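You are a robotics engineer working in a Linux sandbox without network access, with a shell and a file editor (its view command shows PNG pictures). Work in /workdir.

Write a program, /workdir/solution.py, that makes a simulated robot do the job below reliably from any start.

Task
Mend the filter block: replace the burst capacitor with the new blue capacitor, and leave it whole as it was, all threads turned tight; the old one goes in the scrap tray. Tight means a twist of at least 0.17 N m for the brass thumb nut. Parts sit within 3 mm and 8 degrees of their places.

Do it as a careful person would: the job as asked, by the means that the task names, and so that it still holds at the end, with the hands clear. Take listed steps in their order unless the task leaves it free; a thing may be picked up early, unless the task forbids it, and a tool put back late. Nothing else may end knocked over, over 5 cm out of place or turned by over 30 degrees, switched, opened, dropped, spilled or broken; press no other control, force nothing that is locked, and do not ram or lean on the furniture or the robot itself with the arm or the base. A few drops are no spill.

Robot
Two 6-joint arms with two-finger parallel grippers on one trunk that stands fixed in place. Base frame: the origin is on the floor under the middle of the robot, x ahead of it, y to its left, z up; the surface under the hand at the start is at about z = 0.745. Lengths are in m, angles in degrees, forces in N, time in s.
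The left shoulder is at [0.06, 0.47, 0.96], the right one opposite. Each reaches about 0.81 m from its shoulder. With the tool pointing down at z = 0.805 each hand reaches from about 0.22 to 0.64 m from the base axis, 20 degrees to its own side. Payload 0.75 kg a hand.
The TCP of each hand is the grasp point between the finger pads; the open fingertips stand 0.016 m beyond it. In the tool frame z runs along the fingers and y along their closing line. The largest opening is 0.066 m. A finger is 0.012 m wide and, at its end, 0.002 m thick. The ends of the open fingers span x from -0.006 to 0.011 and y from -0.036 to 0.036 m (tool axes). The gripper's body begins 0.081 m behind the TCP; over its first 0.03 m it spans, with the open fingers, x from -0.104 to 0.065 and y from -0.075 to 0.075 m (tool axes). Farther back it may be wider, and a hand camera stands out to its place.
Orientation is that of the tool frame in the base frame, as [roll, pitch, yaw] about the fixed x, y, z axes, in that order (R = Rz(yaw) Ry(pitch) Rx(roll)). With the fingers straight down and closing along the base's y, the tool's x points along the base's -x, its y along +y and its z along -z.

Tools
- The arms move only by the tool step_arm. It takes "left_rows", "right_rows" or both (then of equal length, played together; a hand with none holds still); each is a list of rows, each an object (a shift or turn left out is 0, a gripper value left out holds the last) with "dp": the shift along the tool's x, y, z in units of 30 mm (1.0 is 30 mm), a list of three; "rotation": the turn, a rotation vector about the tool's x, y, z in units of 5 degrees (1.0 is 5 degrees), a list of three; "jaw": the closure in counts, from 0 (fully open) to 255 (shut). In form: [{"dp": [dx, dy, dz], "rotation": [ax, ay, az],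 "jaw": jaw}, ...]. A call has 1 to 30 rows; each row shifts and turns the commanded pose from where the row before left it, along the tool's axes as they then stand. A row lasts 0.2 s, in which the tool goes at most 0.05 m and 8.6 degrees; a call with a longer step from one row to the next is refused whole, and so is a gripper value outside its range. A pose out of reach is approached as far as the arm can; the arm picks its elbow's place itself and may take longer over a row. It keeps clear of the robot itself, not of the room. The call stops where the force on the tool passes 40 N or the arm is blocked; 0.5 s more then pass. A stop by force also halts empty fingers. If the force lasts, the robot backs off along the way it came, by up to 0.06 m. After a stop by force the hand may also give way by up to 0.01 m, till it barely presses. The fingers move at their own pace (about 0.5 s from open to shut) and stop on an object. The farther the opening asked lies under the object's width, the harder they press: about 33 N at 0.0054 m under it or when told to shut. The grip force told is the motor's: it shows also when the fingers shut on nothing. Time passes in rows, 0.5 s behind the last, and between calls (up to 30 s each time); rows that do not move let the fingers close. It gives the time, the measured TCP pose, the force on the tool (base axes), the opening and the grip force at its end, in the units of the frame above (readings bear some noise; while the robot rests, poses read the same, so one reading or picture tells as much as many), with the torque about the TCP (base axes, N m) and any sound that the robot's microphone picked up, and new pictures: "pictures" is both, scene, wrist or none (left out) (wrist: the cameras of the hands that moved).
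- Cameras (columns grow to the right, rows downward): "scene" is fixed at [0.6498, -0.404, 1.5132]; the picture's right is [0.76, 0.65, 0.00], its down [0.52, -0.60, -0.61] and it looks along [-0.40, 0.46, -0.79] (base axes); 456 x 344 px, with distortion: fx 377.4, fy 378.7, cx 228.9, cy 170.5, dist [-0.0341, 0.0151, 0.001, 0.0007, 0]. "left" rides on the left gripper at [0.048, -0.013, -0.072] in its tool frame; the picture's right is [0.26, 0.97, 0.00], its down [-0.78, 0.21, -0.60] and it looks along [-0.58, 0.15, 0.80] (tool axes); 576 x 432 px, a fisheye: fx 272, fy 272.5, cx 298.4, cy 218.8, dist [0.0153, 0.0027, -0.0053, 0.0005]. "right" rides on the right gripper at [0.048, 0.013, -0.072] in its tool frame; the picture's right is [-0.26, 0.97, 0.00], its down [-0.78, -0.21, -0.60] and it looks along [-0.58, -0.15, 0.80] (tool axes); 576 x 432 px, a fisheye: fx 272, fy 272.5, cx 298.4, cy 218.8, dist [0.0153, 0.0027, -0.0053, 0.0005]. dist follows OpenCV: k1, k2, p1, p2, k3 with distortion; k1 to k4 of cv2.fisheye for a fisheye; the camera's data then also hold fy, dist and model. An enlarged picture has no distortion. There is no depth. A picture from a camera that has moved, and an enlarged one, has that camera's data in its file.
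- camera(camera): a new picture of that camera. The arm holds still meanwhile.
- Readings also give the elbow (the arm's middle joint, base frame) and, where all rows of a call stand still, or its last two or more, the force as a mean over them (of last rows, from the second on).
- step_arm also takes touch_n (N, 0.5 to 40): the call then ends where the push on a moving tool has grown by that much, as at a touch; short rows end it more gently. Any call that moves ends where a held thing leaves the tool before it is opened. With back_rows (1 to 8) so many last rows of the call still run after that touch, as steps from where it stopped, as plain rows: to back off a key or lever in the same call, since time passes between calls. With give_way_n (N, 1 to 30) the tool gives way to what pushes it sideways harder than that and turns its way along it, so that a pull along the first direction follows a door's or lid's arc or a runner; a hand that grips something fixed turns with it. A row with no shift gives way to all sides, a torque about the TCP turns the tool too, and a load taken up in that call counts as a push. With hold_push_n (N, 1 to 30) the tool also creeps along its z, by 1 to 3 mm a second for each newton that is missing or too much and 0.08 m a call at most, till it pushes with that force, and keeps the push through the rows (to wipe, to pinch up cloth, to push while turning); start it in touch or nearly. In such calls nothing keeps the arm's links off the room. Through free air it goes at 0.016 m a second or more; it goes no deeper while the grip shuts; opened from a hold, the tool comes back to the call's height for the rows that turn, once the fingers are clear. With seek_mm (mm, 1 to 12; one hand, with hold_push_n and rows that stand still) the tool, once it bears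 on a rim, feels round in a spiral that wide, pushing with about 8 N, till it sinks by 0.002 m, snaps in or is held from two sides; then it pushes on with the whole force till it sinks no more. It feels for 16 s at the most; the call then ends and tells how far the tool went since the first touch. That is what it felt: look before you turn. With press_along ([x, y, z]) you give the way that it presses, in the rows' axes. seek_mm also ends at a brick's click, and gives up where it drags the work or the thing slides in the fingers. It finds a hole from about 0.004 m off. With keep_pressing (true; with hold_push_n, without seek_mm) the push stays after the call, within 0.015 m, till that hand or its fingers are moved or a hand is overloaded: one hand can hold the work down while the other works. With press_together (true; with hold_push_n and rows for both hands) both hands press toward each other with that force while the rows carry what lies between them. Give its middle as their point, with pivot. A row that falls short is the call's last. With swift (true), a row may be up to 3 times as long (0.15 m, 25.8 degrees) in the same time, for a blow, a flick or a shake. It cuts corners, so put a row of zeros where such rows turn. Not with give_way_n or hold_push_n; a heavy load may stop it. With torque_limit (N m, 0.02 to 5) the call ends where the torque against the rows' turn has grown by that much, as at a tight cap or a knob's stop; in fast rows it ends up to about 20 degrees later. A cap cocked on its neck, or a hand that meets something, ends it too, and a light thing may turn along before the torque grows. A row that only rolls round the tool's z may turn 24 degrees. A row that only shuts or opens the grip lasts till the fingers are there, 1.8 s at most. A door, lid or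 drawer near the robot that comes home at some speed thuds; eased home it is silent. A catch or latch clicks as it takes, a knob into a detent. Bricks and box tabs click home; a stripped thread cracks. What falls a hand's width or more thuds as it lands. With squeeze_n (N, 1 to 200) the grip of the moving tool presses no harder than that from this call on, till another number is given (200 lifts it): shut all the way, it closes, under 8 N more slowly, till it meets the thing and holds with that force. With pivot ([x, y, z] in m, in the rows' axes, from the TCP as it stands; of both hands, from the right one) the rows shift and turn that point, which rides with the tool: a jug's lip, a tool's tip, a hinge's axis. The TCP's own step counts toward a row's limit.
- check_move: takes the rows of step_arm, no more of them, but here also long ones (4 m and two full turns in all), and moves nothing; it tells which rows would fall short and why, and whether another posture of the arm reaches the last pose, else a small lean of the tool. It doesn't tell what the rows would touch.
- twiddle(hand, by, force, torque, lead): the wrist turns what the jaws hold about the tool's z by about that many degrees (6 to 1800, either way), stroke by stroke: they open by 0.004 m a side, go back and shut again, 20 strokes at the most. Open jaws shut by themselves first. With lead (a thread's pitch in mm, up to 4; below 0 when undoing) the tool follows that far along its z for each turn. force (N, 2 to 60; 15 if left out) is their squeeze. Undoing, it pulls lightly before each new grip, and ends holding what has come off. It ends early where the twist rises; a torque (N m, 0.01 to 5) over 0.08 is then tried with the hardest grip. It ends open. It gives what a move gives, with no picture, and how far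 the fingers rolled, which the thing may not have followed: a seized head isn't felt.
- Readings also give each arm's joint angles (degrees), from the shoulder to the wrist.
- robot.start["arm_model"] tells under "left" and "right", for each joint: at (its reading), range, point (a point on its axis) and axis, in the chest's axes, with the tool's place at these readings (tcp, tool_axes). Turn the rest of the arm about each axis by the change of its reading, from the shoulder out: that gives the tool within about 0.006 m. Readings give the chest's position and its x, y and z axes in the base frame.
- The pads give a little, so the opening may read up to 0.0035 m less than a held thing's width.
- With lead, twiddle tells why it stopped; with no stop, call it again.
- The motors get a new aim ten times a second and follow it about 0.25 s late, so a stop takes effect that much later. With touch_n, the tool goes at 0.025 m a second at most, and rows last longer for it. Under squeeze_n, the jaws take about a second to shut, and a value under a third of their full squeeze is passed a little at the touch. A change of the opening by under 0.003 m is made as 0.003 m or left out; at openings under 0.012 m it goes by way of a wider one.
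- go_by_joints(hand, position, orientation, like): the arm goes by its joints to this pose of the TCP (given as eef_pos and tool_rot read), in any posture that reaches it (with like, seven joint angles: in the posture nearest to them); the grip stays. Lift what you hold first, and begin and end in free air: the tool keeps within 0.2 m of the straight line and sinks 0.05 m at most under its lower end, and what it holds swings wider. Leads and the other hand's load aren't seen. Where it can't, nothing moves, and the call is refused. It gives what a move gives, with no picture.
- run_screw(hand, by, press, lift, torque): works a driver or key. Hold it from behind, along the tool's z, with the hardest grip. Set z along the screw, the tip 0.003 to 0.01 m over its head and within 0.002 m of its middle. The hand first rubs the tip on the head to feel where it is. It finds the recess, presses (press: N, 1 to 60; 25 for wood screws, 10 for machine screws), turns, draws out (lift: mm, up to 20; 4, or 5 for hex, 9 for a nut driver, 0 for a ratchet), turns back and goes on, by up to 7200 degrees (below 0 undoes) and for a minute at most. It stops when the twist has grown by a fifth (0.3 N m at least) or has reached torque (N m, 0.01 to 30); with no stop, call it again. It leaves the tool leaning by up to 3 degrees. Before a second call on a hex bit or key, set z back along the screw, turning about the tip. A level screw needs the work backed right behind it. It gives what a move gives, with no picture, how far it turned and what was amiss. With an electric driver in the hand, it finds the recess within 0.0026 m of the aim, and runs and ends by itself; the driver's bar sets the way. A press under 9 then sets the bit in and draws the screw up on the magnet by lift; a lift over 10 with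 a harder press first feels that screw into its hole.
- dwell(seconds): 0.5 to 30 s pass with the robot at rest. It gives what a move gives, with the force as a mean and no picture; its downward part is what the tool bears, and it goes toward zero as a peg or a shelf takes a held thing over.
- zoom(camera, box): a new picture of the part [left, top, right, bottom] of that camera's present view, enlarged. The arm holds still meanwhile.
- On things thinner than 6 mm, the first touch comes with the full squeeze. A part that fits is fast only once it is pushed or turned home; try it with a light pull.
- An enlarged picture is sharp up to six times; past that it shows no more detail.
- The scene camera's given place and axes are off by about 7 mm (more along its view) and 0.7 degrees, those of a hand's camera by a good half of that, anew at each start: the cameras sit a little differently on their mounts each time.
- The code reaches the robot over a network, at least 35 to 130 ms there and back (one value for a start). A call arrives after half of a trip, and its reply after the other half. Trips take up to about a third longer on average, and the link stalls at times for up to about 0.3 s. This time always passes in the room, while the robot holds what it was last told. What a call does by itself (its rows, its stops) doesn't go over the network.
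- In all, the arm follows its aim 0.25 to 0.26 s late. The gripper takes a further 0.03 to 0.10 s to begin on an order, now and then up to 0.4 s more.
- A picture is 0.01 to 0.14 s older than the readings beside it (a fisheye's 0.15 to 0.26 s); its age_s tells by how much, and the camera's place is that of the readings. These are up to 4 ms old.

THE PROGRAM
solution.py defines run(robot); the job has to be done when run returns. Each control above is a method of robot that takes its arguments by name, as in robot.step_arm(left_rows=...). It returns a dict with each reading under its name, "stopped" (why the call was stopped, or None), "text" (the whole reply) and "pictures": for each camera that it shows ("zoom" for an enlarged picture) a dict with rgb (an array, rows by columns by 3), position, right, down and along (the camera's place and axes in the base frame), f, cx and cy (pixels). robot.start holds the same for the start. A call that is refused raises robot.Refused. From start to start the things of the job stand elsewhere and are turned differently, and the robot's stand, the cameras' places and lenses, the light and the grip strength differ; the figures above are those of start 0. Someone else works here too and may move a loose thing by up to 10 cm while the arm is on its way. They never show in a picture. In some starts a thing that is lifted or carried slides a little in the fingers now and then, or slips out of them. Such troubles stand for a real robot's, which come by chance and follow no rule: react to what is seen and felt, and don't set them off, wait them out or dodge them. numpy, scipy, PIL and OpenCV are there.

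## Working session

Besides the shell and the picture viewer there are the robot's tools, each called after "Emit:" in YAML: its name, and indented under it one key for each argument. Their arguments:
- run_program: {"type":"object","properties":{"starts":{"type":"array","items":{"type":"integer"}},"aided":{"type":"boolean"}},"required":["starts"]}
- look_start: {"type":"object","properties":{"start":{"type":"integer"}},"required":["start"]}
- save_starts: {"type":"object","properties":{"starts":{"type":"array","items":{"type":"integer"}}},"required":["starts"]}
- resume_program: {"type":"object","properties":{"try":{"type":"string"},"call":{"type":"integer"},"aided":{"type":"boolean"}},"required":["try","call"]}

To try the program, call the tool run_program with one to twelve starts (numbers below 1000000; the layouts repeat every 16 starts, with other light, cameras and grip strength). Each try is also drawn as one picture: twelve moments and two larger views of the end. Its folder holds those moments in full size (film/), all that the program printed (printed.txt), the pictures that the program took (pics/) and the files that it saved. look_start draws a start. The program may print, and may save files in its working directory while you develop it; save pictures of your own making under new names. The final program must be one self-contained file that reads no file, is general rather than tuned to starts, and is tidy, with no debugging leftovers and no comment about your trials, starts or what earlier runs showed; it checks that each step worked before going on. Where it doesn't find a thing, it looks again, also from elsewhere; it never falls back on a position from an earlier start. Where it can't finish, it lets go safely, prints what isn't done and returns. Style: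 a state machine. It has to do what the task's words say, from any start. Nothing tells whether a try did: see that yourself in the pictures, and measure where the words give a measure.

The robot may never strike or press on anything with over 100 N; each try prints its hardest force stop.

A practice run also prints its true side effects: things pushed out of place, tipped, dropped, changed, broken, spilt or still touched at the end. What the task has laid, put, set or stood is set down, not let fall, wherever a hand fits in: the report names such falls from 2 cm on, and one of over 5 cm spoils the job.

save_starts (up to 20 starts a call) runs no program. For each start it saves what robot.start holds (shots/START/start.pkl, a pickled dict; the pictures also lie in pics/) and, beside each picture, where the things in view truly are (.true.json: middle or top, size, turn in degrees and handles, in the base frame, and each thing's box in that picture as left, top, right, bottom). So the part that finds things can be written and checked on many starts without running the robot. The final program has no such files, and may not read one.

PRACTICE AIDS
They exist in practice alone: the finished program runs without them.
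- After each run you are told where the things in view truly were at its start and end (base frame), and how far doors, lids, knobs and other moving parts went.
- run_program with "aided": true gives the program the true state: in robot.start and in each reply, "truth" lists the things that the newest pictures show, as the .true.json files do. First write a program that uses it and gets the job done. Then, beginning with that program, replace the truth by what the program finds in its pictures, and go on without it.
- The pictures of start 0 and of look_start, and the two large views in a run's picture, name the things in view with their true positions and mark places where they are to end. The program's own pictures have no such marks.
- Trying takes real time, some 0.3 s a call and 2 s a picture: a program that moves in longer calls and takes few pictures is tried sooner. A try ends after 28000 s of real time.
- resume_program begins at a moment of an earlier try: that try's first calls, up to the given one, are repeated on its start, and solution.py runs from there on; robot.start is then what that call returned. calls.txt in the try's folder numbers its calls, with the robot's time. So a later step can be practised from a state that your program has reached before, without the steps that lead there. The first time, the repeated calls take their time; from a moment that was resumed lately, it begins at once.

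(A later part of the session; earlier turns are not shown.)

```bash
cd /workdir; cat src/20_pictures.py src/30_parts.py
```

```text
# ---------------------------------------------------------------- pictures and edge fitting

class Picture:
    """A picture with its lens and the camera pose that came with it."""

    def __init__(self, data, origin):
        self.rgb = np.asarray(data['rgb'], np.float32)
        self.focal = np.array([data['f'], data.get('fy', data['f'])])
        self.centre = np.array([data['cx'], data['cy']])
        self.fisheye = data.get('model') == 'fisheye'
        self.dist = data.get('dist')
        self.camera = inv(origin) @ from_axes([data['right'], data['down'], data['along']],
                                              1000 * np.array(data['position']))
        self.tool = self.read_tool = self.gap = self.spread = None
        self.maps = {}

    def project(self, points):
        """Pixels of points that are given in the camera's frame."""
        p = np.asarray(points, float)
        if self.fisheye:
            r = np.maximum(np.hypot(p[..., 0], p[..., 1]), 1e-9)
            t = np.arctan2(r, p[..., 2])
            flat = p[..., :2] * (t * np.polyval([*self.dist[::-1], 1], t * t) / r)[..., None]
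        else:
            flat = p[..., :2] / np.maximum(p[..., 2:], 1e-3)
            if self.dist is not None:
                r2 = (flat ** 2).sum(-1, keepdims=True).clip(0, 2)
                flat = flat * (1 + self.dist[0] * r2 + self.dist[1] * r2 ** 2)
        return flat * self.focal + self.centre

    def pixels(self, points):
        return self.project(apply(inv(self.camera), points))

    def map(self, name):
        """A colour measure over the whole picture."""
        if name not in self.maps:
            self.maps[name] = MEASURES[name](*self.rgb.transpose(2, 0, 1))
        return self.maps[name]

    def sample(self, name, pixels):
        return map_coordinates(self.map(name), [pixels[..., 1], pixels[..., 0]], order=1, cval=np.nan)

    def under_fingers(self, pixels):
        hidden = np.zeros(pixels.shape[:-1], bool)
        if self.tool is None:
            return hidden
        to_camera = inv(self.camera) @ self.tool
        if 'fingers' not in self.maps:
            mask = np.zeros(self.rgb.shape[:2], np.uint8)
            for side in (-1, 1):
                solid = (FINGER_SOLID + [0, self.gap / 2, 0]) * [1, side, 1]
                for near, far in zip(solid, solid[1:]):
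                    corners = self.project(apply(to_camera, np.vstack([near, far])))
                    cv2.fillConvexPoly(mask, cv2.convexHull(corners.clip(-9999, 9999).astype(np.int32)), 1)
            self.maps['fingers'] = cv2.dilate(mask, np.ones((7, 7), np.uint8)).astype(np.float32)
        return self.sample('fingers', pixels) > 0


MEASURES = {
    'warm': lambda r, g, b: (r - b) / (r + b + 30),
    'blue': lambda r, g, b: (b - r) / (r + b + 30),
    'yellow': lambda r, g, b: (np.minimum(r, g) - b) / (np.minimum(r, g) + b + 30),
    'red': lambda r, g, b: (r - np.maximum(g, b)) / (r + np.maximum(g, b) + 30),
    'dark': lambda r, g, b: -0.3 * np.log(r + g + b + 60),
}


class Edges:
    """Points along edges of a part.  Seen from the camera, the colour measure of each point is
    higher on the left of its direction than on the right."""

    def __init__(self, points, directions, measures):
        self.points, self.directions = np.asarray(points, float), np.asarray(directions, float)
        self.measures = np.broadcast_to(measures, len(self.points))

    def __add__(self, other):
        return Edges(np.vstack([self.points, other.points]), np.vstack([self.directions, other.directions]),
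                     np.concatenate([self.measures, other.measures]))

    def __getitem__(self, keep):
        return Edges(self.points[keep], self.directions[keep], self.measures[keep])

    def __neg__(self):
        return Edges(self.points, -self.directions, self.measures)

    def moved(self, m):
        return Edges(apply(m, self.points), self.directions @ m[:3, :3].T, self.measures)

    def unhidden(self, eye, solids):
        hidden = np.zeros(len(self.points), bool)
        for solid in solids:
            hidden |= solid.hides(self.points, eye)
        return self[~hidden]

    def outline(self, eye, depth=None):
        """What is seen of an upright body that has this anticlockwise rim: the far side of the rim
        and, if its depth is given, the near side of its foot."""
        near = ((eye - self.points) * np.cross(self.directions, UP)).sum(1) > 0
        return self[~near] if depth is None else self[~near] + self[near].moved(shift(z=-depth))


def segment(a, b, measure, step=2.0, margin=1.5):
    a, b = np.array(a, float), np.array(b, float)
    length = norm(b - a)
    along = np.linspace(margin, length - margin, max(2, int(length / step)))
    direction = (b - a) / length
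    return Edges(a + along[:, None] * direction, np.tile(direction, (len(along), 1)), measure)


def rectangle(x0, x1, y0, y1, z, measure, step=2.0, margin=2.0):
    corners = [(x0, y0, z), (x1, y0, z), (x1, y1, z), (x0, y1, z)]
    sides = [segment(corners[i], corners[(i + 1) % 4], measure, step, margin) for i in range(4)]
    return sides[0] + sides[1] + sides[2] + sides[3]


def circle(centre, radius, measure, count=48, first=0.0, sweep=2 * math.pi):
    a = first + (np.arange(count) + 0.5) * sweep / count
    radial = np.c_[np.cos(a), np.sin(a), 0 * a]
    return Edges(np.array(centre) + radius * radial, np.cross(UP, radial), measure)


def edge_pixels(picture, to_camera, edges):
    """Where the edges fall in the picture, and their unit normals toward the higher measure."""
    at = picture.project(apply(to_camera, edges.points))
    along = picture.project(apply(to_camera, edges.points + 0.1 * edges.directions)) - at
    along /= norm(along, axis=1)[:, None] + 1e-12
    return at, along[:, ::-1] * [1, -1]


def sample_edges(picture, edges, pixels):
    values = np.empty(pixels.shape[:-1], np.float32)
    for name in set(edges.measures):
        values[edges.measures == name] = picture.sample(name, pixels[edges.measures == name])
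    return values


def in_view(picture, to_camera, edges, past_fingers=True):
    local = apply(to_camera, edges.points)
    at = picture.project(local)
    size = np.array(picture.rgb.shape[1::-1])
    seen = (local[:, 2] > 0.42 * norm(local, axis=1)) & (at > 7).all(1) & (at < size - 8).all(1)
    if past_fingers:
        seen &= ~picture.under_fingers(at)
    return edges[seen]


def across(at, normal, offsets):
    """Pixels on three lines that cross an edge at each of its points."""
    along = normal[:, ::-1] * [-1, 1]
    return [(at + k * along)[:, None] + offsets[:, None] * normal[:, None] for k in (-1.5, 0, 1.5)]


def peak_offset(offsets, values, scores):
    """For each row, where its values peak near the best score."""
    i, rows = scores.argmax(1).clip(1, len(offsets) - 2), np.arange(len(values))
    a, b, c = values[rows, i - 1], values[rows, i], values[rows, i + 1]
    return (offsets[i] + 0.25 * ((a - c) / np.minimum(a - 2 * b + c, -1e-9)).clip(-1, 1))[:, None]


def find_steps(picture, to_camera, edges, reach):
    """For each edge point the best step in its colour measure within reach (pixels) across it."""
    at, normal = edge_pixels(picture, to_camera, edges)
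    offsets = np.arange(-reach - 3, reach + 3.01, 0.5)
    profile = sum(sample_edges(picture, edges, line) for line in across(at, normal, offsets)) / 3
    slope = np.nan_to_num(2 * gaussian_filter1d(profile, 1.8, axis=1, order=1))
    peak = np.zeros_like(slope)
    peak[:, 3:-3] = (slope[:, 3:-3] >= slope[:, 2:-4]) & (slope[:, 3:-3] > slope[:, 4:-2])
    score = peak * slope * np.exp(-0.5 * (offsets / reach) ** 2)
    at = at + peak_offset(offsets, slope, score) * normal
    return np.where((edges.measures == 'dark')[:, None], at, sharpened(picture, at, normal)), normal, score.max(1) > 0.008


def sharpened(picture, at, normal):
    """Blur shifts a step in a colour ratio toward its darker side; the plain colour change stays put."""
    offsets = np.arange(-6, 6.01, 0.5)
    profile = np.dstack([sum(map_coordinates(channel, line.T[::-1], order=1).T for line in across(at, normal, offsets))
                         for channel in picture.rgb.transpose(2, 0, 1)])
    slope = gaussian_filter1d(profile - profile.mean(2, keepdims=True), 1.8, axis=1, order=1)
    change = (slope * slope[:, offsets == 0]).sum(2)
    return at + peak_offset(offsets, change, np.where(abs(offsets) <= 2, change, -np.inf)) * normal


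class Fit:
    """The pose of a part that best explains a picture.

    model(eye) gives the edges that can be seen from eye, both in the part's frame.  slack tells how
    far the guess may be off along the part's axes and about them, through pivot.  share is the worst
    part of the edges that was found, over all directions of shift; spread is the uncertainty left."""

    def __init__(self, picture, model, guess, slack, pivot=(0, 0, 0), reaches=(16, 10, 6, 3, 3), past_fingers=True):
        start = inv(picture.camera) @ guess
        slack = np.maximum(np.array(slack, float), 1e-3)

        def placed(v):
            turn = rot(v[3:])
            return start @ pose(turn, v[:3] + pivot - turn @ pivot)

        six = np.zeros(6)
        self.pose, self.share, self.spread = guess, 0.0, slack
        for reach in reaches:
            to_camera = placed(six)
            edges = in_view(picture, to_camera, model(inv(to_camera)[:3, 3]), past_fingers)
            if len(edges.points) < 20:
                return
            targets, normal, found = find_steps(picture, to_camera, edges, reach)

            def misses(v):
                return ((picture.project(apply(placed(v), edges.points)) - targets) * normal).sum(1)

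            for scale in (reach / 2, reach / 3, reach / 5, reach / 5):
                miss = misses(six)
                slope = np.array([misses(six + d) - miss for d in 1e-3 * np.eye(6)]).T / 1e-3
                weight = found / (1 + (miss / scale) ** 2) ** 2 / (2 * scale) ** 2
                normal_matrix = slope.T @ (slope * weight[:, None]) + np.diag(slack ** -2)
                six = six - np.linalg.solve(normal_matrix, slope.T @ (weight * miss) + six / slack ** 2)
        self.edges, self.good = edges, found & (abs(misses(six)) < 1.2)
        self.pose = picture.camera @ placed(six)
        self.spread = np.sqrt(np.diag(inv(normal_matrix)))
        pull = slope[:, :2] / (norm(slope[:, :2], axis=1)[:, None] + 1e-9)
        shares = np.linalg.solve(pull.T @ pull + np.eye(2), pull[self.good].T @ pull[self.good])
        self.share = float(np.linalg.eigvals(shares).real.min())


def contrast(picture, edges, poses, width):
    """For each pose of a part, how well its edges part high from low colour measures."""
    scores = []
    for m in poses:
        at, normal = edge_pixels(picture, inv(picture.camera) @ m, edges)
        sides = sample_edges(picture, edges, at[:, None] + normal[:, None] * np.array([[width], [-width]]))
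        scores.append(np.nan_to_num(sides[:, 0] - sides[:, 1]).clip(-0.15, 0.15).mean())
    return np.array(scores)


def search(picture, model, guess, slack, span, enough=0.7, **options):
    """Like Fit, for a guess that may be off by up to span along the part's x and y."""
    best = Fit(picture, model, guess, slack, **options)
    if best.share >= enough:
        return best
    to_camera = inv(picture.camera) @ guess
    edges = in_view(picture, to_camera, model(inv(to_camera)[:3, 3]), options.get('past_fingers', True))
    if len(edges.points) < 20:
        return best
    step = span / 6
    grid = np.mgrid[-6:7, -6:7].reshape(2, -1).T * step
    depth = np.median(norm(apply(to_camera, edges.points), axis=1))
    scores = contrast(picture, edges, [guess @ shift(*g) for g in grid], max(3.0, step * picture.focal[0] / depth))
    for _ in range(4):
        top = grid[scores.argmax()]
        scores[norm(grid - top, axis=1) < 1.5 * step] = -1
        fit = Fit(picture, model, guess @ shift(*top), slack, **options)
        if fit.share > best.share + 0.05:
            best = fit
        if best.share >= enough:
            break
    return best


def colours(picture, measure, points):
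    """A colour measure at points of the room; nan where they are not in view."""
    local = apply(inv(picture.camera), points)
    at = picture.project(local)
    values = picture.sample(measure, at)
    values[(local[..., 2] < 0.42 * norm(local, axis=-1)) | picture.under_fingers(at)] = np.nan
    return values


def level_grid(x0, x1, y0, y1, z, cell):
    x, y = np.mgrid[x0:x1 + cell / 2:cell, y0:y1 + cell / 2:cell]
    return np.dstack([x, y, np.full(x.shape, z, float)])


def likely_poses(picture, patches, area, height, yaws, count=5):
    """Level poses in an area at which the patches (measure, x0, x1, y0, y1) of a part stand out
    from what lies around them, with their scores, best first."""
    cell = 2.0
    grid = level_grid(*area, height, cell)
    half = cell * math.ceil(max(math.hypot(max(-x0, x1), max(-y0, y1)) + 14 for _, x0, x1, y0, y1 in patches) / cell)
    near = level_grid(-half, half, -half, half, 0, cell)
    scores = np.zeros((len(yaws), *grid.shape[:2]), np.float32)
    for measure, x0, x1, y0, y1 in patches:
        plan = colours(picture, measure, grid)
        if np.isnan(plan).all():
            return []
        plan = np.nan_to_num(plan - np.nanmedian(plan))
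        for k, yaw in enumerate(yaws):
            out = Solid((x0, y0, -99), (x1, y1, 99), frame=spin(yaw)).clearance(near)
            inside, around = out <= 0, (out > 4) & (out < 12)
            kernel = inside / inside.sum() - 1.5 * around / around.sum()
            scores[k] += cv2.filter2D(plan, -1, kernel.astype(np.float32), borderType=cv2.BORDER_CONSTANT)
    found = []
    for _ in range(count):
        k, i, j = np.unravel_index(scores.argmax(), scores.shape)
        found.append((scores[k, i, j], shift(*grid[i, j]) @ spin(yaws[k])))
        scores[:, max(i - 9, 0):i + 10, max(j - 9, 0):j + 10] = -9
    return found


# ---------------------------------------------------------------- the hand and the block

OPEN = 66.0
TIP = 16.0                      # the fingertips stand so far beyond the TCP
# Cross-sections of a finger from its tip up, with y counted from its inner face.
FINGER_SOLID = np.array([[(x0, 0, z), (x1, 0, z), (x1, y, z), (x0, y, z)] for x0, x1, y, z in (
    (-1.5, 9.5, 1.5, 16), (-4.5, 13.5, 9, -4), (-7, 19, 18, -25), (-9, 24, 34, -33), (-12, 24, 45, -55))], float)
FINGER_POINTS = np.array([(1 - u) * a + u * b for a, b in zip(FINGER_SOLID, FINGER_SOLID[1:]) for u in (0, 0.33, 0.67)])
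FINGER_POINTS = np.vstack([*FINGER_POINTS, *(FINGER_POINTS + np.roll(FINGER_POINTS, 1, axis=1)) / 2])
BODY_POINTS = np.vstack([*level_grid(-104, 64, -72, 72, -81, 24), *level_grid(36, 68, -32, 32, -62, 16)])

TABLE_Z, BOARD_Z, PLATE_Z, DECK_Z = -73.0, -61.0, -37.5, -35.6
BLOCK_HEIGHT = 745.0 - TABLE_Z  # over the floor
BOARD = (-97.0, 123.0, -310.0, 310.0)
STUD_Y, STUD_TOP = 64.0, 12.0
SLOTS, SLOT_Z = (-38.0, 0.0, 38.0), -21.0
PITCH, THREAD = 1.0, 5.5        # a nut leaves its thread so high over the cover

GROUND = [Solid((-999, -999, -200), (999, 999, TABLE_Z)), Solid((*BOARD[::2], -200), (*BOARD[1::2], BOARD_Z))]
CHOKE = Solid((57, -30, -40), (90, 30, 6))
STUDS = [Solid((-3, y - 3, DECK_Z), (3, y + 3, STUD_TOP), 3) for y in (-STUD_Y, STUD_Y)]
FIXTURES = [Solid((-40, -100, BOARD_Z), (96, 100, PLATE_Z), 2), CHOKE, *STUDS,
            Solid((-52, 58, BOARD_Z), (108, 112, -54)), Solid((-52, -112, BOARD_Z), (108, -58, -54)),   # cleats
            Solid((24, 140, BOARD_Z), (66, 180, -38))]                                                  # wooden rest

LABEL = rectangle(-13, 13, -35.05, 35.05, 0.3, 'warm')
DECK = rectangle(-34, 34, -82, 82, -36.9, 'warm', 3, 3)
PLATE = rectangle(-40, 96, -100, 100, -40.6, 'blue', 3, 4)


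def hand_points(gap):
    finger = FINGER_POINTS + [0, gap / 2, 0]
    return np.vstack([finger, finger * [1, -1, 1], BODY_POINTS])


def finger_edges(gap):
    """The outlines of both fingertips, in the tool's frame."""
    sides = []
    for y, flare in ((-gap / 2, -8.7), (gap / 2, 8.7)):
        sides.append(segment((-4.3, y, -4), (-1, y, TIP), 'dark', 1, 1) + segment((-1, y, TIP), (9, y, TIP), 'dark', 1, 1)
                     + segment((9.5, y, TIP), (13.6, y + flare, -4), 'dark', 1, 4))
    return sides[0] + -sides[1]


def block_edges(eye, solids, cover=None):
    """The edges by which the block is known, with the label if the cover's pose is given."""
    edges = DECK.outline(eye, 1.1) + PLATE.outline(eye)
    return (edges if cover is None else edges + LABEL.moved(cover)).unhidden(eye, [CHOKE, *solids])


def find_block(picture):
    """The closed block, wherever it is in the picture, or None."""
    area = (0, 800, -500, 500)
    for _, guess in likely_poses(picture, Cover.patches, area, 0, range(-90, 90, 10), 3):
        for turn in (0, 180):
            label = Fit(picture, lambda eye: LABEL, guess @ spin(turn), (10, 10, 20, 1, 1, 10), reaches=(8, 5, 3))
            if label.share > 0.4:
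                fit = search(picture, lambda eye: block_edges(eye, Cover.solids, SAME), label.pose, (10, 10, 10, 4, 4, 4), 6)
                if fit.share > 0.55:
                    return fit.pose
    return None


# ---------------------------------------------------------------- the loose parts

class Part:
    """A loose part: how it looks, how it is held, and where it is.

    rest: the height of its origin over what it lies on; patches: coloured areas at the height
    patch_z; pinch: the point between the pads, in the part's frame and in the tool's; width and
    opening: the gap when it is held and before; lift: how far it has to go straight up or down."""

    twists = (0,)                           # the turns that its patches leave in doubt
    margin = 5.0                            # how far inside the board's edge it is laid

    def __init__(self, name, home=None):
        self.name, self.home = name, home
        self.pose = home
        self.seated = home is not None
        self.arm = self.held = None         # the arm that holds it, and its pose in that arm's tool

    @property
    def place(self):
        return self.pose if self.arm is None else self.arm.pose @ self.held

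    def lay(self, at):
        """Note that it lies loose at this pose."""
        self.pose, self.arm, self.seated = at, None, False

    def seat(self, at):
        """Note that it is part of the block again."""
        self.pose, self.arm, self.seated = at, None, True

    def alike(self, at):
        """The poses that cannot be told from this one."""
        return [at]

    def grips(self):
        """The tool poses, in the part's frame, in which it can be held."""
        in_part, in_tool = self.pinch
        return [shift(*in_part) @ spin(yaw) @ spin(angle, Y) @ downward((0, 0, 0)) @ shift(*-np.array(in_tool))
                for yaw in self.grip_yaws for angle in (0, -6, 6, -12, 12, -18, 18)]


class Nut(Part):
    rest, patch_z, yaws = 0.0, 8.0, (0,)
    patches = [('yellow', -10, 10, -10, 10)]
    solids = [Solid((-12.5, -12.5, 0), (12.5, 12.5, 11), 4)]
    pinch, grip_yaws = ((0, 0, 5.5), (0, 0, 14)), (0,)
    width, opening, lift = 23.0, 38.0, 18.0
    RIM = circle((0, 0, 10.7), 12.6, 'yellow')
    HOLE = circle((0, 0, 11), 3.2, 'dark', 16)

    def __init__(self, name, home):
        super().__init__(name, home)
        self.turns, self.tight = 0.0, True  # by how many turns it is undone

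    @property
    def height(self):
        return min(max(self.turns * PITCH, 0.0), THREAD)

    def edges(self, eye):
        return self.RIM.outline(eye, 10.4) + self.HOLE

    def alike(self, at):
        return [levelled(at) @ spin(yaw - heading(at)) for yaw in range(0, 360, 30)]


class Cover(Part):
    rest, patch_z, yaws = 36.0, 0.0, range(-90, 90, 10)
    patches = [('yellow', -12, 12, -34, 34)]
    solids = [Solid((-29, -76, -36), (29, 76, 0), 2)]
    pinch, grip_yaws = ((0, 0, -9), (2, 0, 9)), (-90, 90)
    width, opening, lift, margin = 57.5, OPEN, 30.0, -12.0

    def lay(self, at):
        super().lay(at @ spin(180 * (abs(wrap(heading(at) - heading(self.place))) > 90)))

    def edges(self, eye):
        return LABEL + circle((0, -STUD_Y, 0), 3.5, 'dark', 12) + circle((0, STUD_Y, 0), 3.5, 'dark', 12)


class Capacitor(Part):
    """Its x axis points to the red end."""
    rest, patch_z, yaws = 11.0, 3.0, range(0, 360, 15)
    solids = [Solid((-25, -11, -11), (25, 11, 11), 11)]
    pinch, grip_yaws = ((0, 0, 0), (2, 0, 11)), (0, 180)
    width, opening, lift = 21.0, 31.0, 25.0

    def __init__(self, name, colour, home=None):
        super().__init__(name, home)
        self.colour = colour

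    @property
    def patches(self):
        return [(self.colour, -19, 13, -9, 9), ('red', 15, 21, -9, 9)]

    def edges(self, eye):
        def rim(x, radius, measure):
            """A ring round the axis, and where the side, the chamfer and the end face the eye along it."""
            ring = circle((0, 0, x), radius, measure, 28).moved(pose([[0, 0, 1], [1, 0, 0], [0, 1, 0]]))
            ray = eye - ring.points
            outward, beyond = (ray * ring.points)[:, 1:].sum(1) / radius, ray[:, 0] * np.sign(x)
            return ring if x < 0 else -ring, outward > 0, 0.4 * outward + beyond > 0, beyond > 0

        ring, side, _, _ = rim(15, 11, 'red')
        edges = -ring[side]
        for sign, measure in ((1, 'red'), (-1, self.colour)):
            ring, side, chamfer, _ = rim(sign * 20, 11, measure)
            edges = edges + ring[side & ~chamfer] + -ring[chamfer & ~side]
            ring, _, chamfer, end = rim(sign * 21, 8.4, measure)
            edges = edges + (ring[chamfer] if sign < 0 else ring[chamfer & ~end] + -ring[end & ~chamfer])
        middle, half = math.atan2(eye[2], eye[1]), math.acos(min(11 / math.hypot(eye[1], eye[2]), 0.9))
        for sign in (-1, 1):
            y, z = 11 * math.cos(middle + sign * half), 11 * math.sin(middle + sign * half)
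            side = segment((-19, y, z), (13, y, z), self.colour, 1.5) + segment((15, y, z), (20, y, z), 'red', 1.5, 1)
            edges = edges + (side if sign > 0 else -side)
        return edges

    def alike(self, at):
        return [at @ spin(angle, X) for angle in (0, -4, 4, -8, 8, -12, 12, -16, 16, -20, 20)]


class Tray(Part):
    """Its origin lies in the middle of its floor."""
    rest, patch_z, yaws, twists = 4.0, 10.0, range(-90, 90, 10), (0, 90)
    patches = [('red', -44, 44, -54, 54)]
    solids = [Solid((-50, -60, -4), (-45, 60, 21)), Solid((45, -60, -4), (50, 60, 21)),
              Solid((-50, -60, -4), (50, -55, 21)), Solid((-50, 55, -4), (50, 60, 21)), Solid((-50, -60, -4), (50, 60, 0))]
    RIM = rectangle(-49, 49, -58, 58, 21.5, 'red', 3, 8)

    def edges(self, eye):
        return self.RIM.outline(eye, 21.5)
```

```bash
cd /workdir; cat dev/tr.sh; cat dev/sum.py; ls runs | tail -8; grep -n "" runs/030_start0/trace.txt | sed -n '/== seat_nut at call 223/,/== tighten_nut/p' | cut -d: -f2- | cut -c1-230 | head -50
```

```text
#!/bin/bash
# tr.sh run from-pattern to-pattern [width]
cd /workdir; sed -n "/$2/,/$3/{p;/$3/q}" runs/$1/trace.txt | sed 's/np.float64//g; s/  */ /g; s/\[ /[/g; s/ play\// /; s/ tilt=\[[^]]*\]//; s/ tw=[-0-9.]*//' | cut -c1-${4:-190}
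import sys,re,glob
for d in [d for a in sys.argv[1:] if a[0]!='-' for d in sorted(glob.glob(f'/workdir/runs/{a}*'),key=lambda s:(len(s),s))]:
    T=open(d+'/trace.txt').read().split('\n'); t=0; out=[]; ev=[]; last=''; fm=(0,'')
    for l in T:
        l=re.sub(' +',' ',l.replace('np.float64','')).replace('[ ','[')
        m=re.match(r' #(\d+) t=(\d+) (\w) (\S+) ',l)
        if m:
            t=int(m[2]); F=eval(re.search(r'F=(\[.*?\])',l)[1]); f=sum(v*v for v in F)**.5
            if f>13 and 'press' not in l and 'seat_new' not in l: ev.append(f'F{f:.0f}@{m[1]}:{m[4].split("/")[1]}')
            if 'seek_' in l: ev.append(f'seek@{m[1]}({t-tp}s)')
            if 'stopped' in l and 'touch' not in l and 'torqu' not in l and 'seek' not in l: ev.append(f'STOP@{m[1]}')
            if re.search(r'thud|crack|clat|click',l): ev.append(f'SND@{m[1]}:{l.split()[-1]}')
            tp=t
        elif l.startswith('=='): w=l.split(); out.append(f'{"".join(x[0] for x in w[1].split("_"))}{w[-1]}')
        elif l.startswith('>>'): ev.append(f'\n   !! t={t} '+l[3:]+'\n  ')
        elif 'Error' in l or 'Trouble' in l: ev.append('\n   EXC '+l)
        elif 'recognise' in l and 'False' in l: ev.append('lost:'+l.split(' False')[0].split()[-1])
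        elif 'regard' in l and 'False' in l: ev.append('unseen:'+l.split()[1])
        elif l.startswith('real'): last=f'real {float(l.split()[1]):.0f} cpu {float(l.split()[3]):.0f}'
    print(d[14:],f't={t}',last,' '.join(out)); print('  ',' '.join(ev))
029_start0
029_start1
029_start4
029_start7
030_start0
030_start12
030_start3
030_start9
== seat_nut at call 223
  #224 t=408 l play/cross n=9  p=[-75.4  19.4  56.5] tilt=[-1.   2.4] j=29 sp=505 F=[2.3, -4.7, -0.1] tw=-0.03 gap=66.1  
  #225 t=410 l play/cross n=4  p=[-78.1  18.4   6.1] tilt=[0.3 0.1] j=30 sp=486 F=[0.0, -0.1, 1.0] tw=-0.03 gap=38.0  
    look #226 share 0.96 of 1 spread 0.91 err [ 0.82 15.68  0.07  0.47  2.95  4.12]
    recognise left nut True share 0.97 of 1 [-77.72  19.33 -62.86] yaw -36 lean 0.1 <brass t [-78, 20, -56] 174.0 0> <brass t [-76, -29, -56] 143.0 0>
  #227 t=411 l play/cross n=3  p=[-79.3  19.6 -19.5] tilt=[-0.2 -0.6] j=24 sp=481 F=[0.2, -0.3, 2.1] tw=0.03 gap=38.0  
    look #228 share 0.96 of 1 spread 0.96 err [ 1.67 16.07 -0.01  0.38  2.88  3.92]
    recognise left nut True share 0.97 of 1 [-76.82  19.55 -63.36] yaw -36 lean 0.2 <brass t [-78, 20, -56] 174.0 0> <brass t [-76, -29, -56] 143.0 0>
  #229 t=412 l play/enclose n=3  p=[-77.4  19.6 -23. ] tilt=[ 0.2 -0.5] j=24 sp=481 F=[-0.4, -0.4, 1.2] tw=0.05 gap=38.0  
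  #230 t=415 l play/enclose n=8 touch=8 p=[-76.7  20.6 -44.2] tilt=[0.2 0.1] j=24 sp=481 F=[-1.4, 1.7, 1.9] tw=-0.02 gap=38.0  
  #231 t=416 l grip/take n=1 squee=200 p=[-75.7  20.2 -44.3] tilt=[ 0.3 -0.1] j=24 sp=481 F=[-0.8, 2.4, 2.2] tw=-0.01 gap=22.1  
  #232 t=418 l play/lift n=9  p=[-76.1  22.  -23.8] tilt=[0.2 0.3] j=24 sp=482 F=[0.3, -1.1, -2.2] tw=0.00 gap=22.1  
  #233 t=420 l play/cross n=5  p=[-78.8  21.1  51.6] tilt=[-0.2 -0.2] j=24 sp=492 F=[-0.2, -0.2, -1.2] tw=0.01 gap=0.0 stopped in row 5  
>> seat_nut: the left hand was stopped: stopped in row 5 (left hand): the held thing left the tool; the commanded pose is now the measured one
  #235 t=422 l play/recover n=1  p=[-79.   21.5  51.9] tilt=[-0.3  0. ] j=23 sp=492 F=[0.1, 2.0, -1.8] tw=0.03 gap=0.0  
  #236 t=423 r grip/recover n=1  p=[ -81.8 -426.9  152.5] tilt=[1.7 1.3] j=17 sp=315 F=[0.4, -0.1, -1.0] tw=-0.02 gap=41.6  
== seat_nut at call 236
  #237 t=424 l play/cross n=4  p=[-77.4  21.2   3.3] tilt=[-0.   0.4] j=29 sp=485 F=[-1.5, 1.8, 1.0] tw=-0.01 gap=38.0  
    look #238 share 0.96 of 1 spread 0.95 err [ 1.05 14.59  0.67  0.5   2.83  4.32]
    recognise left nut True share 0.97 of 1 [-78.35  22.89 -61.45] yaw -40 lean 0.1 <brass t [-78, 24, -56] 166.0 0> <brass t [-76, -29, -56] 143.0 0>
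  #239 t=426 l play/cross n=3  p=[-77.7  21.7 -16.4] tilt=[ 0.  -0.2] j=26 sp=481 F=[0.5, -0.9, 1.6] tw=0.04 gap=38.0  
    look #240 share 0.96 of 1 spread 0.95 err [ 1.71 15.37  0.48  0.44  2.79  3.99]
    recognise left nut True share 0.97 of 1 [-77.38  23.28 -62.55] yaw -46 lean 0.2 <brass t [-78, 24, -56] 166.0 0> <brass t [-76, -29, -56] 143.0 0>
  #241 t=427 l play/cross n=3  p=[-79.4  24.6   2.9] tilt=[-0.3  0.6] j=28 sp=482 F=[-0.3, -0.4, -2.4] tw=-0.07 gap=38.0  
    look #242 share 0.95 of 1 spread 1.07 err [ 0.53 15.44 -0.01  0.54  2.91  4.13]
    recognise left nut True share 0.97 of 1 [-77.42  22.77 -63.92] yaw -46 lean 0.3 <brass t [-78, 24, -56] 166.0 0> <brass t [-76, -29, -56] 143.0 0>
  #243 t=429 l play/cross n=3  p=[-75.1  20.8 -16.6] tilt=[ 0.4 -0.7] j=30 sp=481 F=[0.4, 0.1, 0.8] tw=-0.07 gap=38.0  
    look #244 share 0.95 of 1 spread 1.02 err [ 1.65 15.73 -0.13  0.36  2.84  3.99]
    recognise left nut True share 0.97 of 1 [-76.82  22.89 -63.77] yaw -46 lean 0.3 <brass t [-78, 24, -56] 166.0 0> <brass t [-76, -29, -56] 143.0 0>
  #245 t=430 l play/enclose n=3  p=[-76.9  23.9 -25.3] tilt=[-0.2  0.4] j=30 sp=481 F=[-0.7, -0.5, 1.4] tw=0.03 gap=38.0  
  #246 t=432 l play/enclose n=8 touch=8 p=[-77.1  22.5 -43.6] tilt=[-0.3 -0.1] j=30 sp=480 F=[0.2, -0.3, -0.2] tw=-0.02 gap=38.0  
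  #247 t=433 l grip/take n=1 squee=200 p=[-76.9  22.4 -44.2] tilt=[-0.2 -0.2] j=30 sp=479 F=[0.9, -0.5, 5.1] tw=0.03 gap=22.1  
  #248 t=436 l play/lift n=9  p=[-77.4  24.1 -24.4] tilt=[-0.3  0.1] j=30 sp=479 F=[0.3, 0.4, -2.1] tw=0.06 gap=22.1  
  #249 t=437 l play/cross n=5  p=[-80.3  24.   51.1] tilt=[-0.8 -0.5] j=29 sp=489 F=[-1.0, -0.3, -1.5] tw=0.02 gap=22.1  
  #250 t=439 l play/cross n=5  p=[-1.  62.9 51.2] tilt=[-0.7 -1.8] j=-13 sp=496 F=[-3.0, 3.4, -0.1] tw=0.04 gap=22.1  
  #251 t=440 l play/cross n=3  p=[-0.9 63.1 47.2] tilt=[-0.  -0.1] j=-12 sp=498 F=[-2.6, 4.2, -0.3] tw=-0.03 gap=22.1  
    look #252 share 0.60 of 5 spread 0.71 err [-0.45 12.71  0.61 -0.42  3.05  3.66]
    regard #253 left nut True share 0.44 of 5 held [ 1.14  0.16 17.92] change [ 1.21  0.16 -2.22  0.26 -0.26  0.  ] place [-1.23 62.85 29.68] <brass t [-1, 64, 34] 141.0 2> <brass t [-76, -29, -56] 143.0 0>
  #254 t=442 l play/line_up n=3  p=[ 0.9 62.1 38.3] tilt=[0.3 0.5] j=-11 sp=499 F=[-1.2, 3.4, 0.9] tw=-0.06 gap=22.1  
  #255 t=443 l play/line_up n=3  p=[ 0.8 62.  37.4] tilt=[0.3 0.6] j=-11 sp=499 F=[-0.1, 2.2, 0.2] tw=-0.03 gap=22.1  
  #256 t=444 l play/line_up n=3  p=[ 0.8 61.9 37.4] tilt=[0.3 0.6] j=-11 sp=499 F=[-1.3, 2.5, 0.2] tw=-0.08 gap=22.1  
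  #257 t=445 l play/line_up n=3  p=[-0.2 62.9 37. ] tilt=[-0.   0.9] j=-10 sp=499 F=[-1.5, 2.2, 0.3] tw=-0.05 gap=22.1  
    look #258 share 0.60 of 5 spread 0.48 err [-1.02 12.9   0.01 -0.4   2.72  3.71]
    regard #259 left nut True share 0.55 of 1 held [ 1.22  0.13 17.9 ] change [ 0.09 -0.03 -0.02  0.3   0.9  -0.  ] place [-1.19 64.46 18.53] <brass t [0, 65, 24] 142.0 3> <brass t [-76, -29, -56] 143.0 0>
  #260 t=447 l play/line_up n=3  p=[-0.8 63.  36.3] tilt=[0.3 0.9] j=-10 sp=499 F=[-2.2, 3.5, -0.2] tw=0.03 gap=22.1  
  #261 t=448 l play/line_up n=3  p=[ 1.3 62.8 35.9] tilt=[0.7 1.2] j=-10 sp=501 F=[-2.4, 2.8, -1.3] tw=0.06 gap=22.1  
  #262 t=449 l play/line_up n=3  p=[ 0.6 61.9 38.2] tilt=[1.2 0.1] j=-10 sp=497 F=[3.9, -3.4, -0.2] tw=-0.02 gap=22.1  
  #263 t=450 l play/line_up n=3  p=[-0.4 63.  36.3] tilt=[ 1.4 -0.1] j=-10 sp=494 F=[2.9, -2.2, -0.8] tw=0.00 gap=22.1  
    look #264 share 0.96 of 2 spread 0.46 err [-0.77 14.92 -0.21 -0.45  2.67  3.72]
    regard #265 left nut True share 0.59 of 1 held [ 1.47  0.1  17.63] change [ 0.24 -0.03 -0.26  0.41  1.55 -0.01] place [-0.3  66.26 18.45] <brass t [1, 65, 24] 142.0 1> <brass t [-76, -29, -56] 143.0 0>
```

```bash
cd /workdir; dev/tr.sh 030_start0 '== seat_nut at call 319' '#338' 200; ls runs/030_start0; cat runs/030_start0/printed.txt; sed -n '228,240p' runs/030_start0/calls.txt | cut -c1-250
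```

```text
== seat_nut at call 319
 #320 t=579 l cross n=1 p=[-2.6 64.2 52.3] j=152 sp=499 F=[0.3, 0.5, -1.3] gap=38.2 
 #321 t=583 l cross n=18 p=[-84.4 351.4 153.4] j=13 sp=320 F=[2.9, -0.7, -0.2] gap=38.2 
 #322 t=586 r cross n=14 p=[-74.6 -32.3 39.4] j=34 sp=541 F=[-2.6, -3.1, -0.2] gap=41.6 
 #323 t=588 r cross n=4 p=[-75.5 -26.2 7.5] j=34 sp=529 F=[1.1, 0.0, 1.7] gap=37.6 
 look #324 share 0.95 of 1 spread 1.02 err [0.43 7.69 -2.21 -1.67 -1.43 2.54]
 recognise right nut True share 0.97 of 1 [-76.62 -30.12 -60.88] yaw 35 lean 0.0 <brass t [0, 64, 5] 126.0 0> <brass t [-77, -30, -56] 143.0 0>
 #325 t=589 r cross n=3 p=[-77.5 -30.9 -17.1] j=30 sp=524 F=[-1.3, -0.8, 0.9] gap=37.6 
 look #326 share 0.94 of 1 spread 0.93 err [0.42 7.74 -2.32 -1.7 -1.5 2.6 ]
 recognise right nut True share 0.97 of 1 [-75.74 -29.69 -62.92] yaw 32 lean 0.1 <brass t [0, 64, 5] 126.0 0> <brass t [-77, -30, -56] 143.0 0>
 #327 t=591 r enclose n=3 p=[-74.7 -30.8 -23.2] j=32 sp=524 F=[0.2, -0.4, 1.1] gap=37.6 
 #328 t=592 r enclose n=3 p=[-76.5 -30.1 -24.5] j=32 sp=523 F=[1.2, 1.2, 1.3] gap=37.6 
 #329 t=594 r enclose n=8 touch=8 p=[-75.4 -28.8 -41.1] j=33 sp=525 F=[-1.4, -3.6, 0.2] gap=37.6 
 #330 t=595 r enclose n=2 touch=8 p=[-76.1 -30. -45.3] j=33 sp=523 F=[0.2, 1.5, 4.1] gap=37.6 
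 #331 t=596 r grip/take n=1 squee=200 p=[-76.2 -30.7 -45.1] j=32 sp=523 F=[-1.0, -1.8, 2.3] gap=22.1 
 #332 t=599 r lift n=9 p=[-76.4 -31.4 -24.8] j=33 sp=524 F=[1.4, 0.1, -2.3] gap=22.1 
 #333 t=600 r cross n=5 p=[-77.3 -32.3 38.7] j=33 sp=532 F=[-0.1, -0.6, -1.9] gap=0.0 stopped in row 5 
>> seat_nut: the right hand was stopped: stopped in row 5 (right hand): the held thing left the tool; the commanded pose is now the measured one
 #335 t=603 l grip/recover n=1 p=[-85.2 352.7 152.7] j=13 sp=318 F=[0.1, 0.4, -0.1] gap=48.1 
 #336 t=604 r recover n=3 p=[-78. -33.9 46.7] j=33 sp=533 F=[0.0, -0.2, -1.8] gap=0.0 
== seat_nut at call 336
 #337 t=606 r cross n=4 p=[-75.5 -30.5 8.8] j=34 sp=525 F=[0.7, -0.5, 1.5] gap=38.0 
 look #338 share 0.97 of 1 spread 0.63 err [0.42 6.93 -2.11 -1.42 -1.41 2.84]
calls.txt
film
film.png
fits.pkl
log.pkl
pics
pics.pkl
printed.txt
snap_0.pkl
snap_102.pkl
snap_111.pkl
snap_133.pkl
snap_136.pkl
snap_161.pkl
snap_191.pkl
snap_223.pkl
snap_236.pkl
snap_271.pkl
snap_319.pkl
snap_336.pkl
snap_370.pkl
snap_49.pkl
snap_58.pkl
snap_8.pkl
solution.py
trace.txt
seat_nut: the left hand was stopped: stopped in row 5 (left hand): the held thing left the tool; the commanded pose is now the measured one
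seat_nut: the right hand was stopped: stopped in row 5 (right hand): the held thing left the tool; the commanded pose is now the measured one
228 411.3 s camera
229 412.5 s step_arm
230 414.7 s step_arm
231 415.7 s step_arm
232 418.1 s step_arm
233 419.7 s step_arm
234 421.3 s dwell
235 422.1 s step_arm
236 422.9 s step_arm
237 424.4 s step_arm
238 424.5 s camera
239 425.8 s step_arm
240 425.9 s camera
```

```bash
cd /workdir; dev/tr.sh 030_start9 '== seat_nut at call 290' '#320' 170 | grep -v "^ #"
```

```text
== seat_nut at call 290
 look #293 share 0.94 of 1 spread 0.70 err [-11.23 -3.07 -1.12 0.44 -0.09 2.62]
 recognise right nut True share 0.97 of 2 [-11.34 -141.04 -54.55] yaw -73 lean 0.0 <brass t [0, 64, 5] 155.0 0> <brass t [-10, -143, -56] 143.0 0>
 look #295 share 0.97 of 1 spread 0.59 err [-11.61 -2.81 -1. 0.54 -0.07 2.59]
 recognise right nut True share 0.97 of 3 [-11.72 -140.92 -54.84] yaw -63 lean 0.2 <brass t [0, 64, 5] 155.0 0> <brass t [-10, -143, -56] 143.0 0>
 look #297 share 0.96 of 1 spread 1.13 err [-11.28 -3.01 -0.6 0.51 -0.02 2.67]
 recognise right nut True share 0.97 of 1 [-12.04 -141.12 -55.48] yaw -56 lean 0.4 <brass t [0, 64, 5] 155.0 0> <brass t [-10, -143, -56] 143.0 0>
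 look #299 share 0.97 of 1 spread 0.57 err [-11.46 -2.96 -1.42 0.65 0.05 2.64]
 recognise right nut True share 0.97 of 1 [-11.61 -141.03 -55.79] yaw -64 lean 0.4 <brass t [0, 64, 5] 155.0 0> <brass t [-10, -143, -56] 143.0 0>
 look #301 share 0.96 of 1 spread 0.94 err [-11.32 -2.73 -1.32 0.49 0.07 2.67]
 recognise right nut True share 0.97 of 1 [-11.11 -140.82 -56.35] yaw -72 lean 0.4 <brass t [0, 64, 5] 155.0 0> <brass t [-10, -143, -56] 143.0 0>
 look #303 share 0.97 of 1 spread 0.58 err [-11.64 -3.09 -1.65 0.68 0.04 2.62]
 recognise right nut True share 0.97 of 1 [-11.42 -141.2 -56.6 ] yaw -66 lean 0.4 <brass t [0, 64, 5] 155.0 0> <brass t [-10, -143, -56] 143.0 0>
 look #305 share 0.96 of 1 spread 1.07 err [-11.62 -2.68 -1.04 0.61 0.09 2.64]
 recognise right nut True share 0.97 of 1 [-11.53 -141.61 -57.2 ] yaw -59 lean 0.6 <brass t [0, 64, 5] 155.0 0> <brass t [-10, -143, -56] 143.0 0>
 look #307 share 0.97 of 1 spread 0.59 err [-11.53 -2.84 -1.53 0.67 0.17 2.62]
 recognise right nut True share 0.97 of 1 [-11.33 -141.43 -57.39] yaw -64 lean 0.6 <brass t [0, 64, 5] 155.0 0> <brass t [-10, -143, -56] 143.0 0>
 look #309 share 0.96 of 1 spread 1.77 err [-11.72 -2.88 -0.91 0.58 0.1 2.76]
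 recognise right nut True share 0.97 of 1 [-10.55 -142.39 -60.06] yaw -76 lean 0.6 <brass t [0, 64, 5] 155.0 0> <brass t [-10, -143, -56] 143.0 0>
>> seat_nut: the right nut does not stay in sight
== seat_nut at call 312
 look #314 share 0.97 of 1 spread 0.76 err [-11.48 -3. -1.29 0.59 0.03 2.71]
 recognise right nut True share 0.97 of 1 [-10.24 -142.37 -60.21] yaw -79 lean 0.5 <brass t [0, 64, 5] 155.0 0> <brass t [-10, -143, -56] 143.0 0>
 look #316 share 0.93 of 1 spread 0.89 err [-11.57 -2.82 -1.01 0.6 0.12 2.75]
 recognise right nut True share 0.97 of 1 [-10.17 -142.67 -61.08] yaw -71 lean 0.6 <brass t [0, 64, 5] 155.0 0> <brass t [-10, -143, -56] 143.0 0>
```

```bash
cd /workdir; cat dev/show.py; cat dev/core.py; cat dev/t13.py; python3 dev/show.py 030_start0 0 2 576 252 253 264 265
```

```text
import sys
exec(open('/workdir/dev/core.py').read())
d=sorted(glob.glob(f'/workdir/runs/{sys.argv[1]}*'),key=len)[0] if sys.argv[1]!='-' else sorted(glob.glob('/workdir/runs/*'))[-1]
base=int(sys.argv[2]); cols=int(sys.argv[3]); cell=int(sys.argv[4])
LOG=pickle.load(open(d+'/log.pkl','rb')); F=pickle.load(open(d+'/fits.pkl','rb')); ims=[]
for c in sys.argv[5:]:
    n=int(c.rstrip('n'))-base-1; im=list(LOG[n][3]['pictures'].values())[0]['rgb'].copy()
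    if not c.endswith('n'):
        for who in {f[1] for f in F if f[0]==n}:
            f=max([f for f in F if f[0]==n and f[1]==who],key=lambda f:f[4])
            dots(im,f[2][f[3]],(0,255,0)); dots(im,f[2][~f[3]],(255,0,255))
    ims.append(im)
sheet(ims,cols,cell=cell)
import glob, pickle, sys
exec(''.join(open(f).read() for f in sorted(glob.glob('/workdir/src/[0-9]*.py'))))
np.set_printoptions(precision=2, suppress=True, linewidth=170)
def load(run,name='log.pkl'): return pickle.load(open(sorted(glob.glob(f'/workdir/runs/{run}*/{name}'),key=len)[0],'rb'))
def sheet(ims,cols,name='/tmp/m.png',cell=None):
    if cell: ims=[cv2.resize(i,(cell,int(i.shape[0]*cell/i.shape[1])),interpolation=cv2.INTER_AREA) for i in ims]
    h=max(i.shape[0] for i in ims); w=max(i.shape[1] for i in ims); S=np.zeros((h*((len(ims)+cols-1)//cols),w*cols,3),np.uint8)
    for k,i in enumerate(ims): S[k//cols*h:k//cols*h+i.shape[0],k%cols*w:k%cols*w+i.shape[1]]=i
    cv2.imwrite(name,S[...,::-1])
def dots(im,pts,col,r=1):
    for u in pts: cv2.circle(im,tuple(int(v) for v in np.round(u).clip(-1e4,1e4)),r,col,-1)
def drawfit(p,f,im=None):
    im=p.rgb.astype(np.uint8).copy() if im is None else im
    if hasattr(f,'edges'):
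        uv=p.pixels(apply(f.pose,f.edges.points)); dots(im,uv[f.good],(0,255,0)); dots(im,uv[~f.good],(255,0,255))
    return im
exec(open('/workdir/dev/core.py').read())
import types
def job(run,n):
    m=types.ModuleType('solution'); m.__dict__.update(globals())
    class U(pickle.Unpickler):
        def find_class(s,mod,name):
            return globals()[name] if name in globals() and isinstance(globals()[name],type) and not mod.startswith(('numpy','scipy')) else super().find_class(mod,name)
    return U(open(f'/workdir/runs/{run}/snap_{n}.pkl','rb')).load()
if __name__=='__main__':
  for run in sys.argv[1:]:
    d=f'/workdir/runs/{run}'
    LOG=pickle.load(open(d+'/log.pkl','rb')); J=job(run,0)
    for a in J.arms:
        a.error[:]=0
        cmd=None; q=np.array(J.link.start[f'{a.name}_joint angles'])[a.used]; rows=[]
        cmd=a.forward(q)[0]; qc=q.copy(); e0=np.zeros(6); valid=True
        for i,(n,_,k,o) in enumerate(LOG):
            R=k.get(a.name+'_rows')
            if not R: continue
            for r in R:
                cmd=cmd@pose(rot(5*np.array(r.get('rotation',[0,0,0.]))),30*np.array(r.get('dp',[0,0,0.])))
                try: qc=a.inverse(cmd,qc)
                except Trouble: pass
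            q1=np.array(o[f'{a.name}_joint angles'])[a.used]
            if o['stopped']: cmd=a.forward(q1)[0]; qc=q1.copy(); e0=None; q=q1; continue
            e=qc-q1
            rows.append((i+1,len(R),q1-q,e,a.span(a.forward(q1)[0]))); q=q1
        print(run,a.name)
        for j in range(6):
            dq=np.array([r[2][j] for r in rows]); e=np.array([r[3][j] for r in rows]); ok=np.array([r[4]<585 for r in rows])
            p,m=e[(dq>0.1)&ok],e[(dq<-0.1)&ok]
            f=lambda v: f'{np.median(v):6.2f} iqr {np.subtract(*np.percentile(v,[75,25])):4.2f} n {len(v):3d}' if len(v) else '-'
            print('  ',j,f(p),'|',f(m),'| half', round((np.median(p)-np.median(m))/2,2) if len(p) and len(m) else '')
```

View /tmp/m.png

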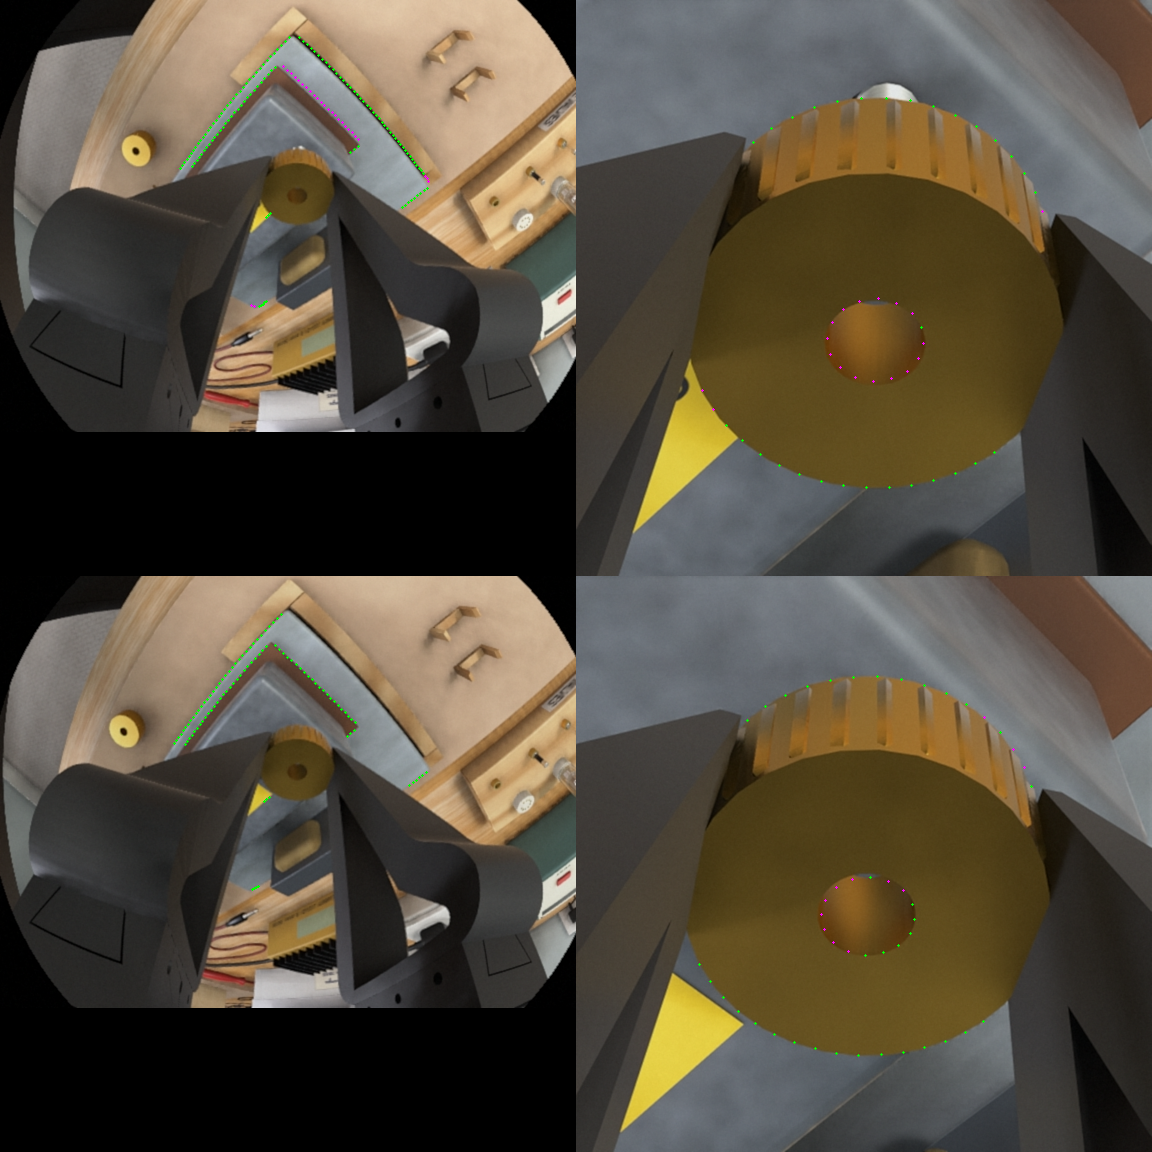

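```bash
cd /workdir; grep -h "regard.*burst\|== seat_new" runs/030_start{0,3}/trace.txt | cut -c1-120; grep "look #" runs/030_start0/trace.txt | awk '{print $2}' | tr '\n' ' ' | cut -c100-220; echo; grep "look #" runs/030_start3/trace.txt | awk '{print $2}' | tr '\n' ' ' | cut -c100-220; dev/tr.sh 030_start3 '== scrap_old' '#151' 150 | tail -9
```

```text
    regard #155 burst capacitor True share 0.50 of 5 held [ 1.78 -0.05 10.04] change [-0.31 -0.05 -0.55 -0.    0.33 -0.4
== seat_new at call 161
    regard #156 burst capacitor True share 0.40 of 5 held [ 2.64 -0.15 15.73] change [-0.   -0.15  0.26  0.12 -0.16 -0.3
== seat_new at call 162
4 #195 #197 #206 #213 #223 #226 #228 #238 #240 #242 #244 #252 #258 #264 #274 #276 #324 #326 #338 #340 #351 #358 #364 #373

8 #200 #208 #214 #224 #227 #229 #239 #243 #251 #253 #299 #301 #303 #305 #313 #320 #327 #336 #338 
 #143 t=278 r enclose n=3 p=[-11.2 -5. 8. ] j=-115 sp=587 F=[-2.0, -3.1, 0.7] gap=31.0 
 #144 t=281 r enclose n=8 touch=8 p=[-7.6 0.1 -9.7] j=-115 sp=592 F=[-4.1, -5.7, 0.8] gap=31.0 
 #145 t=282 r enclose n=3 touch=8 p=[-7.1 1.2 -9.7] j=-116 sp=592 F=[2.0, 2.6, 0.1] gap=31.0 stopped in row 3 
 #146 t=284 r enclose n=3 p=[-6.3 0.2 -9.8] j=-115 sp=592 F=[3.1, 5.7, -0.6] gap=30.7 
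 #147 t=285 r enclose n=3 p=[-7.3 -3. -7.4] j=-115 sp=592 F=[-2.8, -6.4, 0.8] gap=31.0 
 #148 t=286 r grip/take n=1 squee=200 p=[-7.4 -2.9 -7.4] j=-115 sp=592 F=[-0.6, 0.8, 2.0] gap=20.5 
 #149 t=289 r lift n=12 p=[-8.5 -3.7 -2.5] j=-115 sp=593 F=[7.9, 13.8, -12.5] gap=20.5 
 #150 t=291 r lift n=10 p=[-8.8 -6.5 34. ] j=-116 sp=595 F=[0.1, 2.5, -1.6] gap=20.5 pop
 #151 t=292 r cross n=2 p=[0.1 -7.2 55.5] j=-115 sp=588 F=[4.2, 7.8, 0.5] gap=20.5 
```

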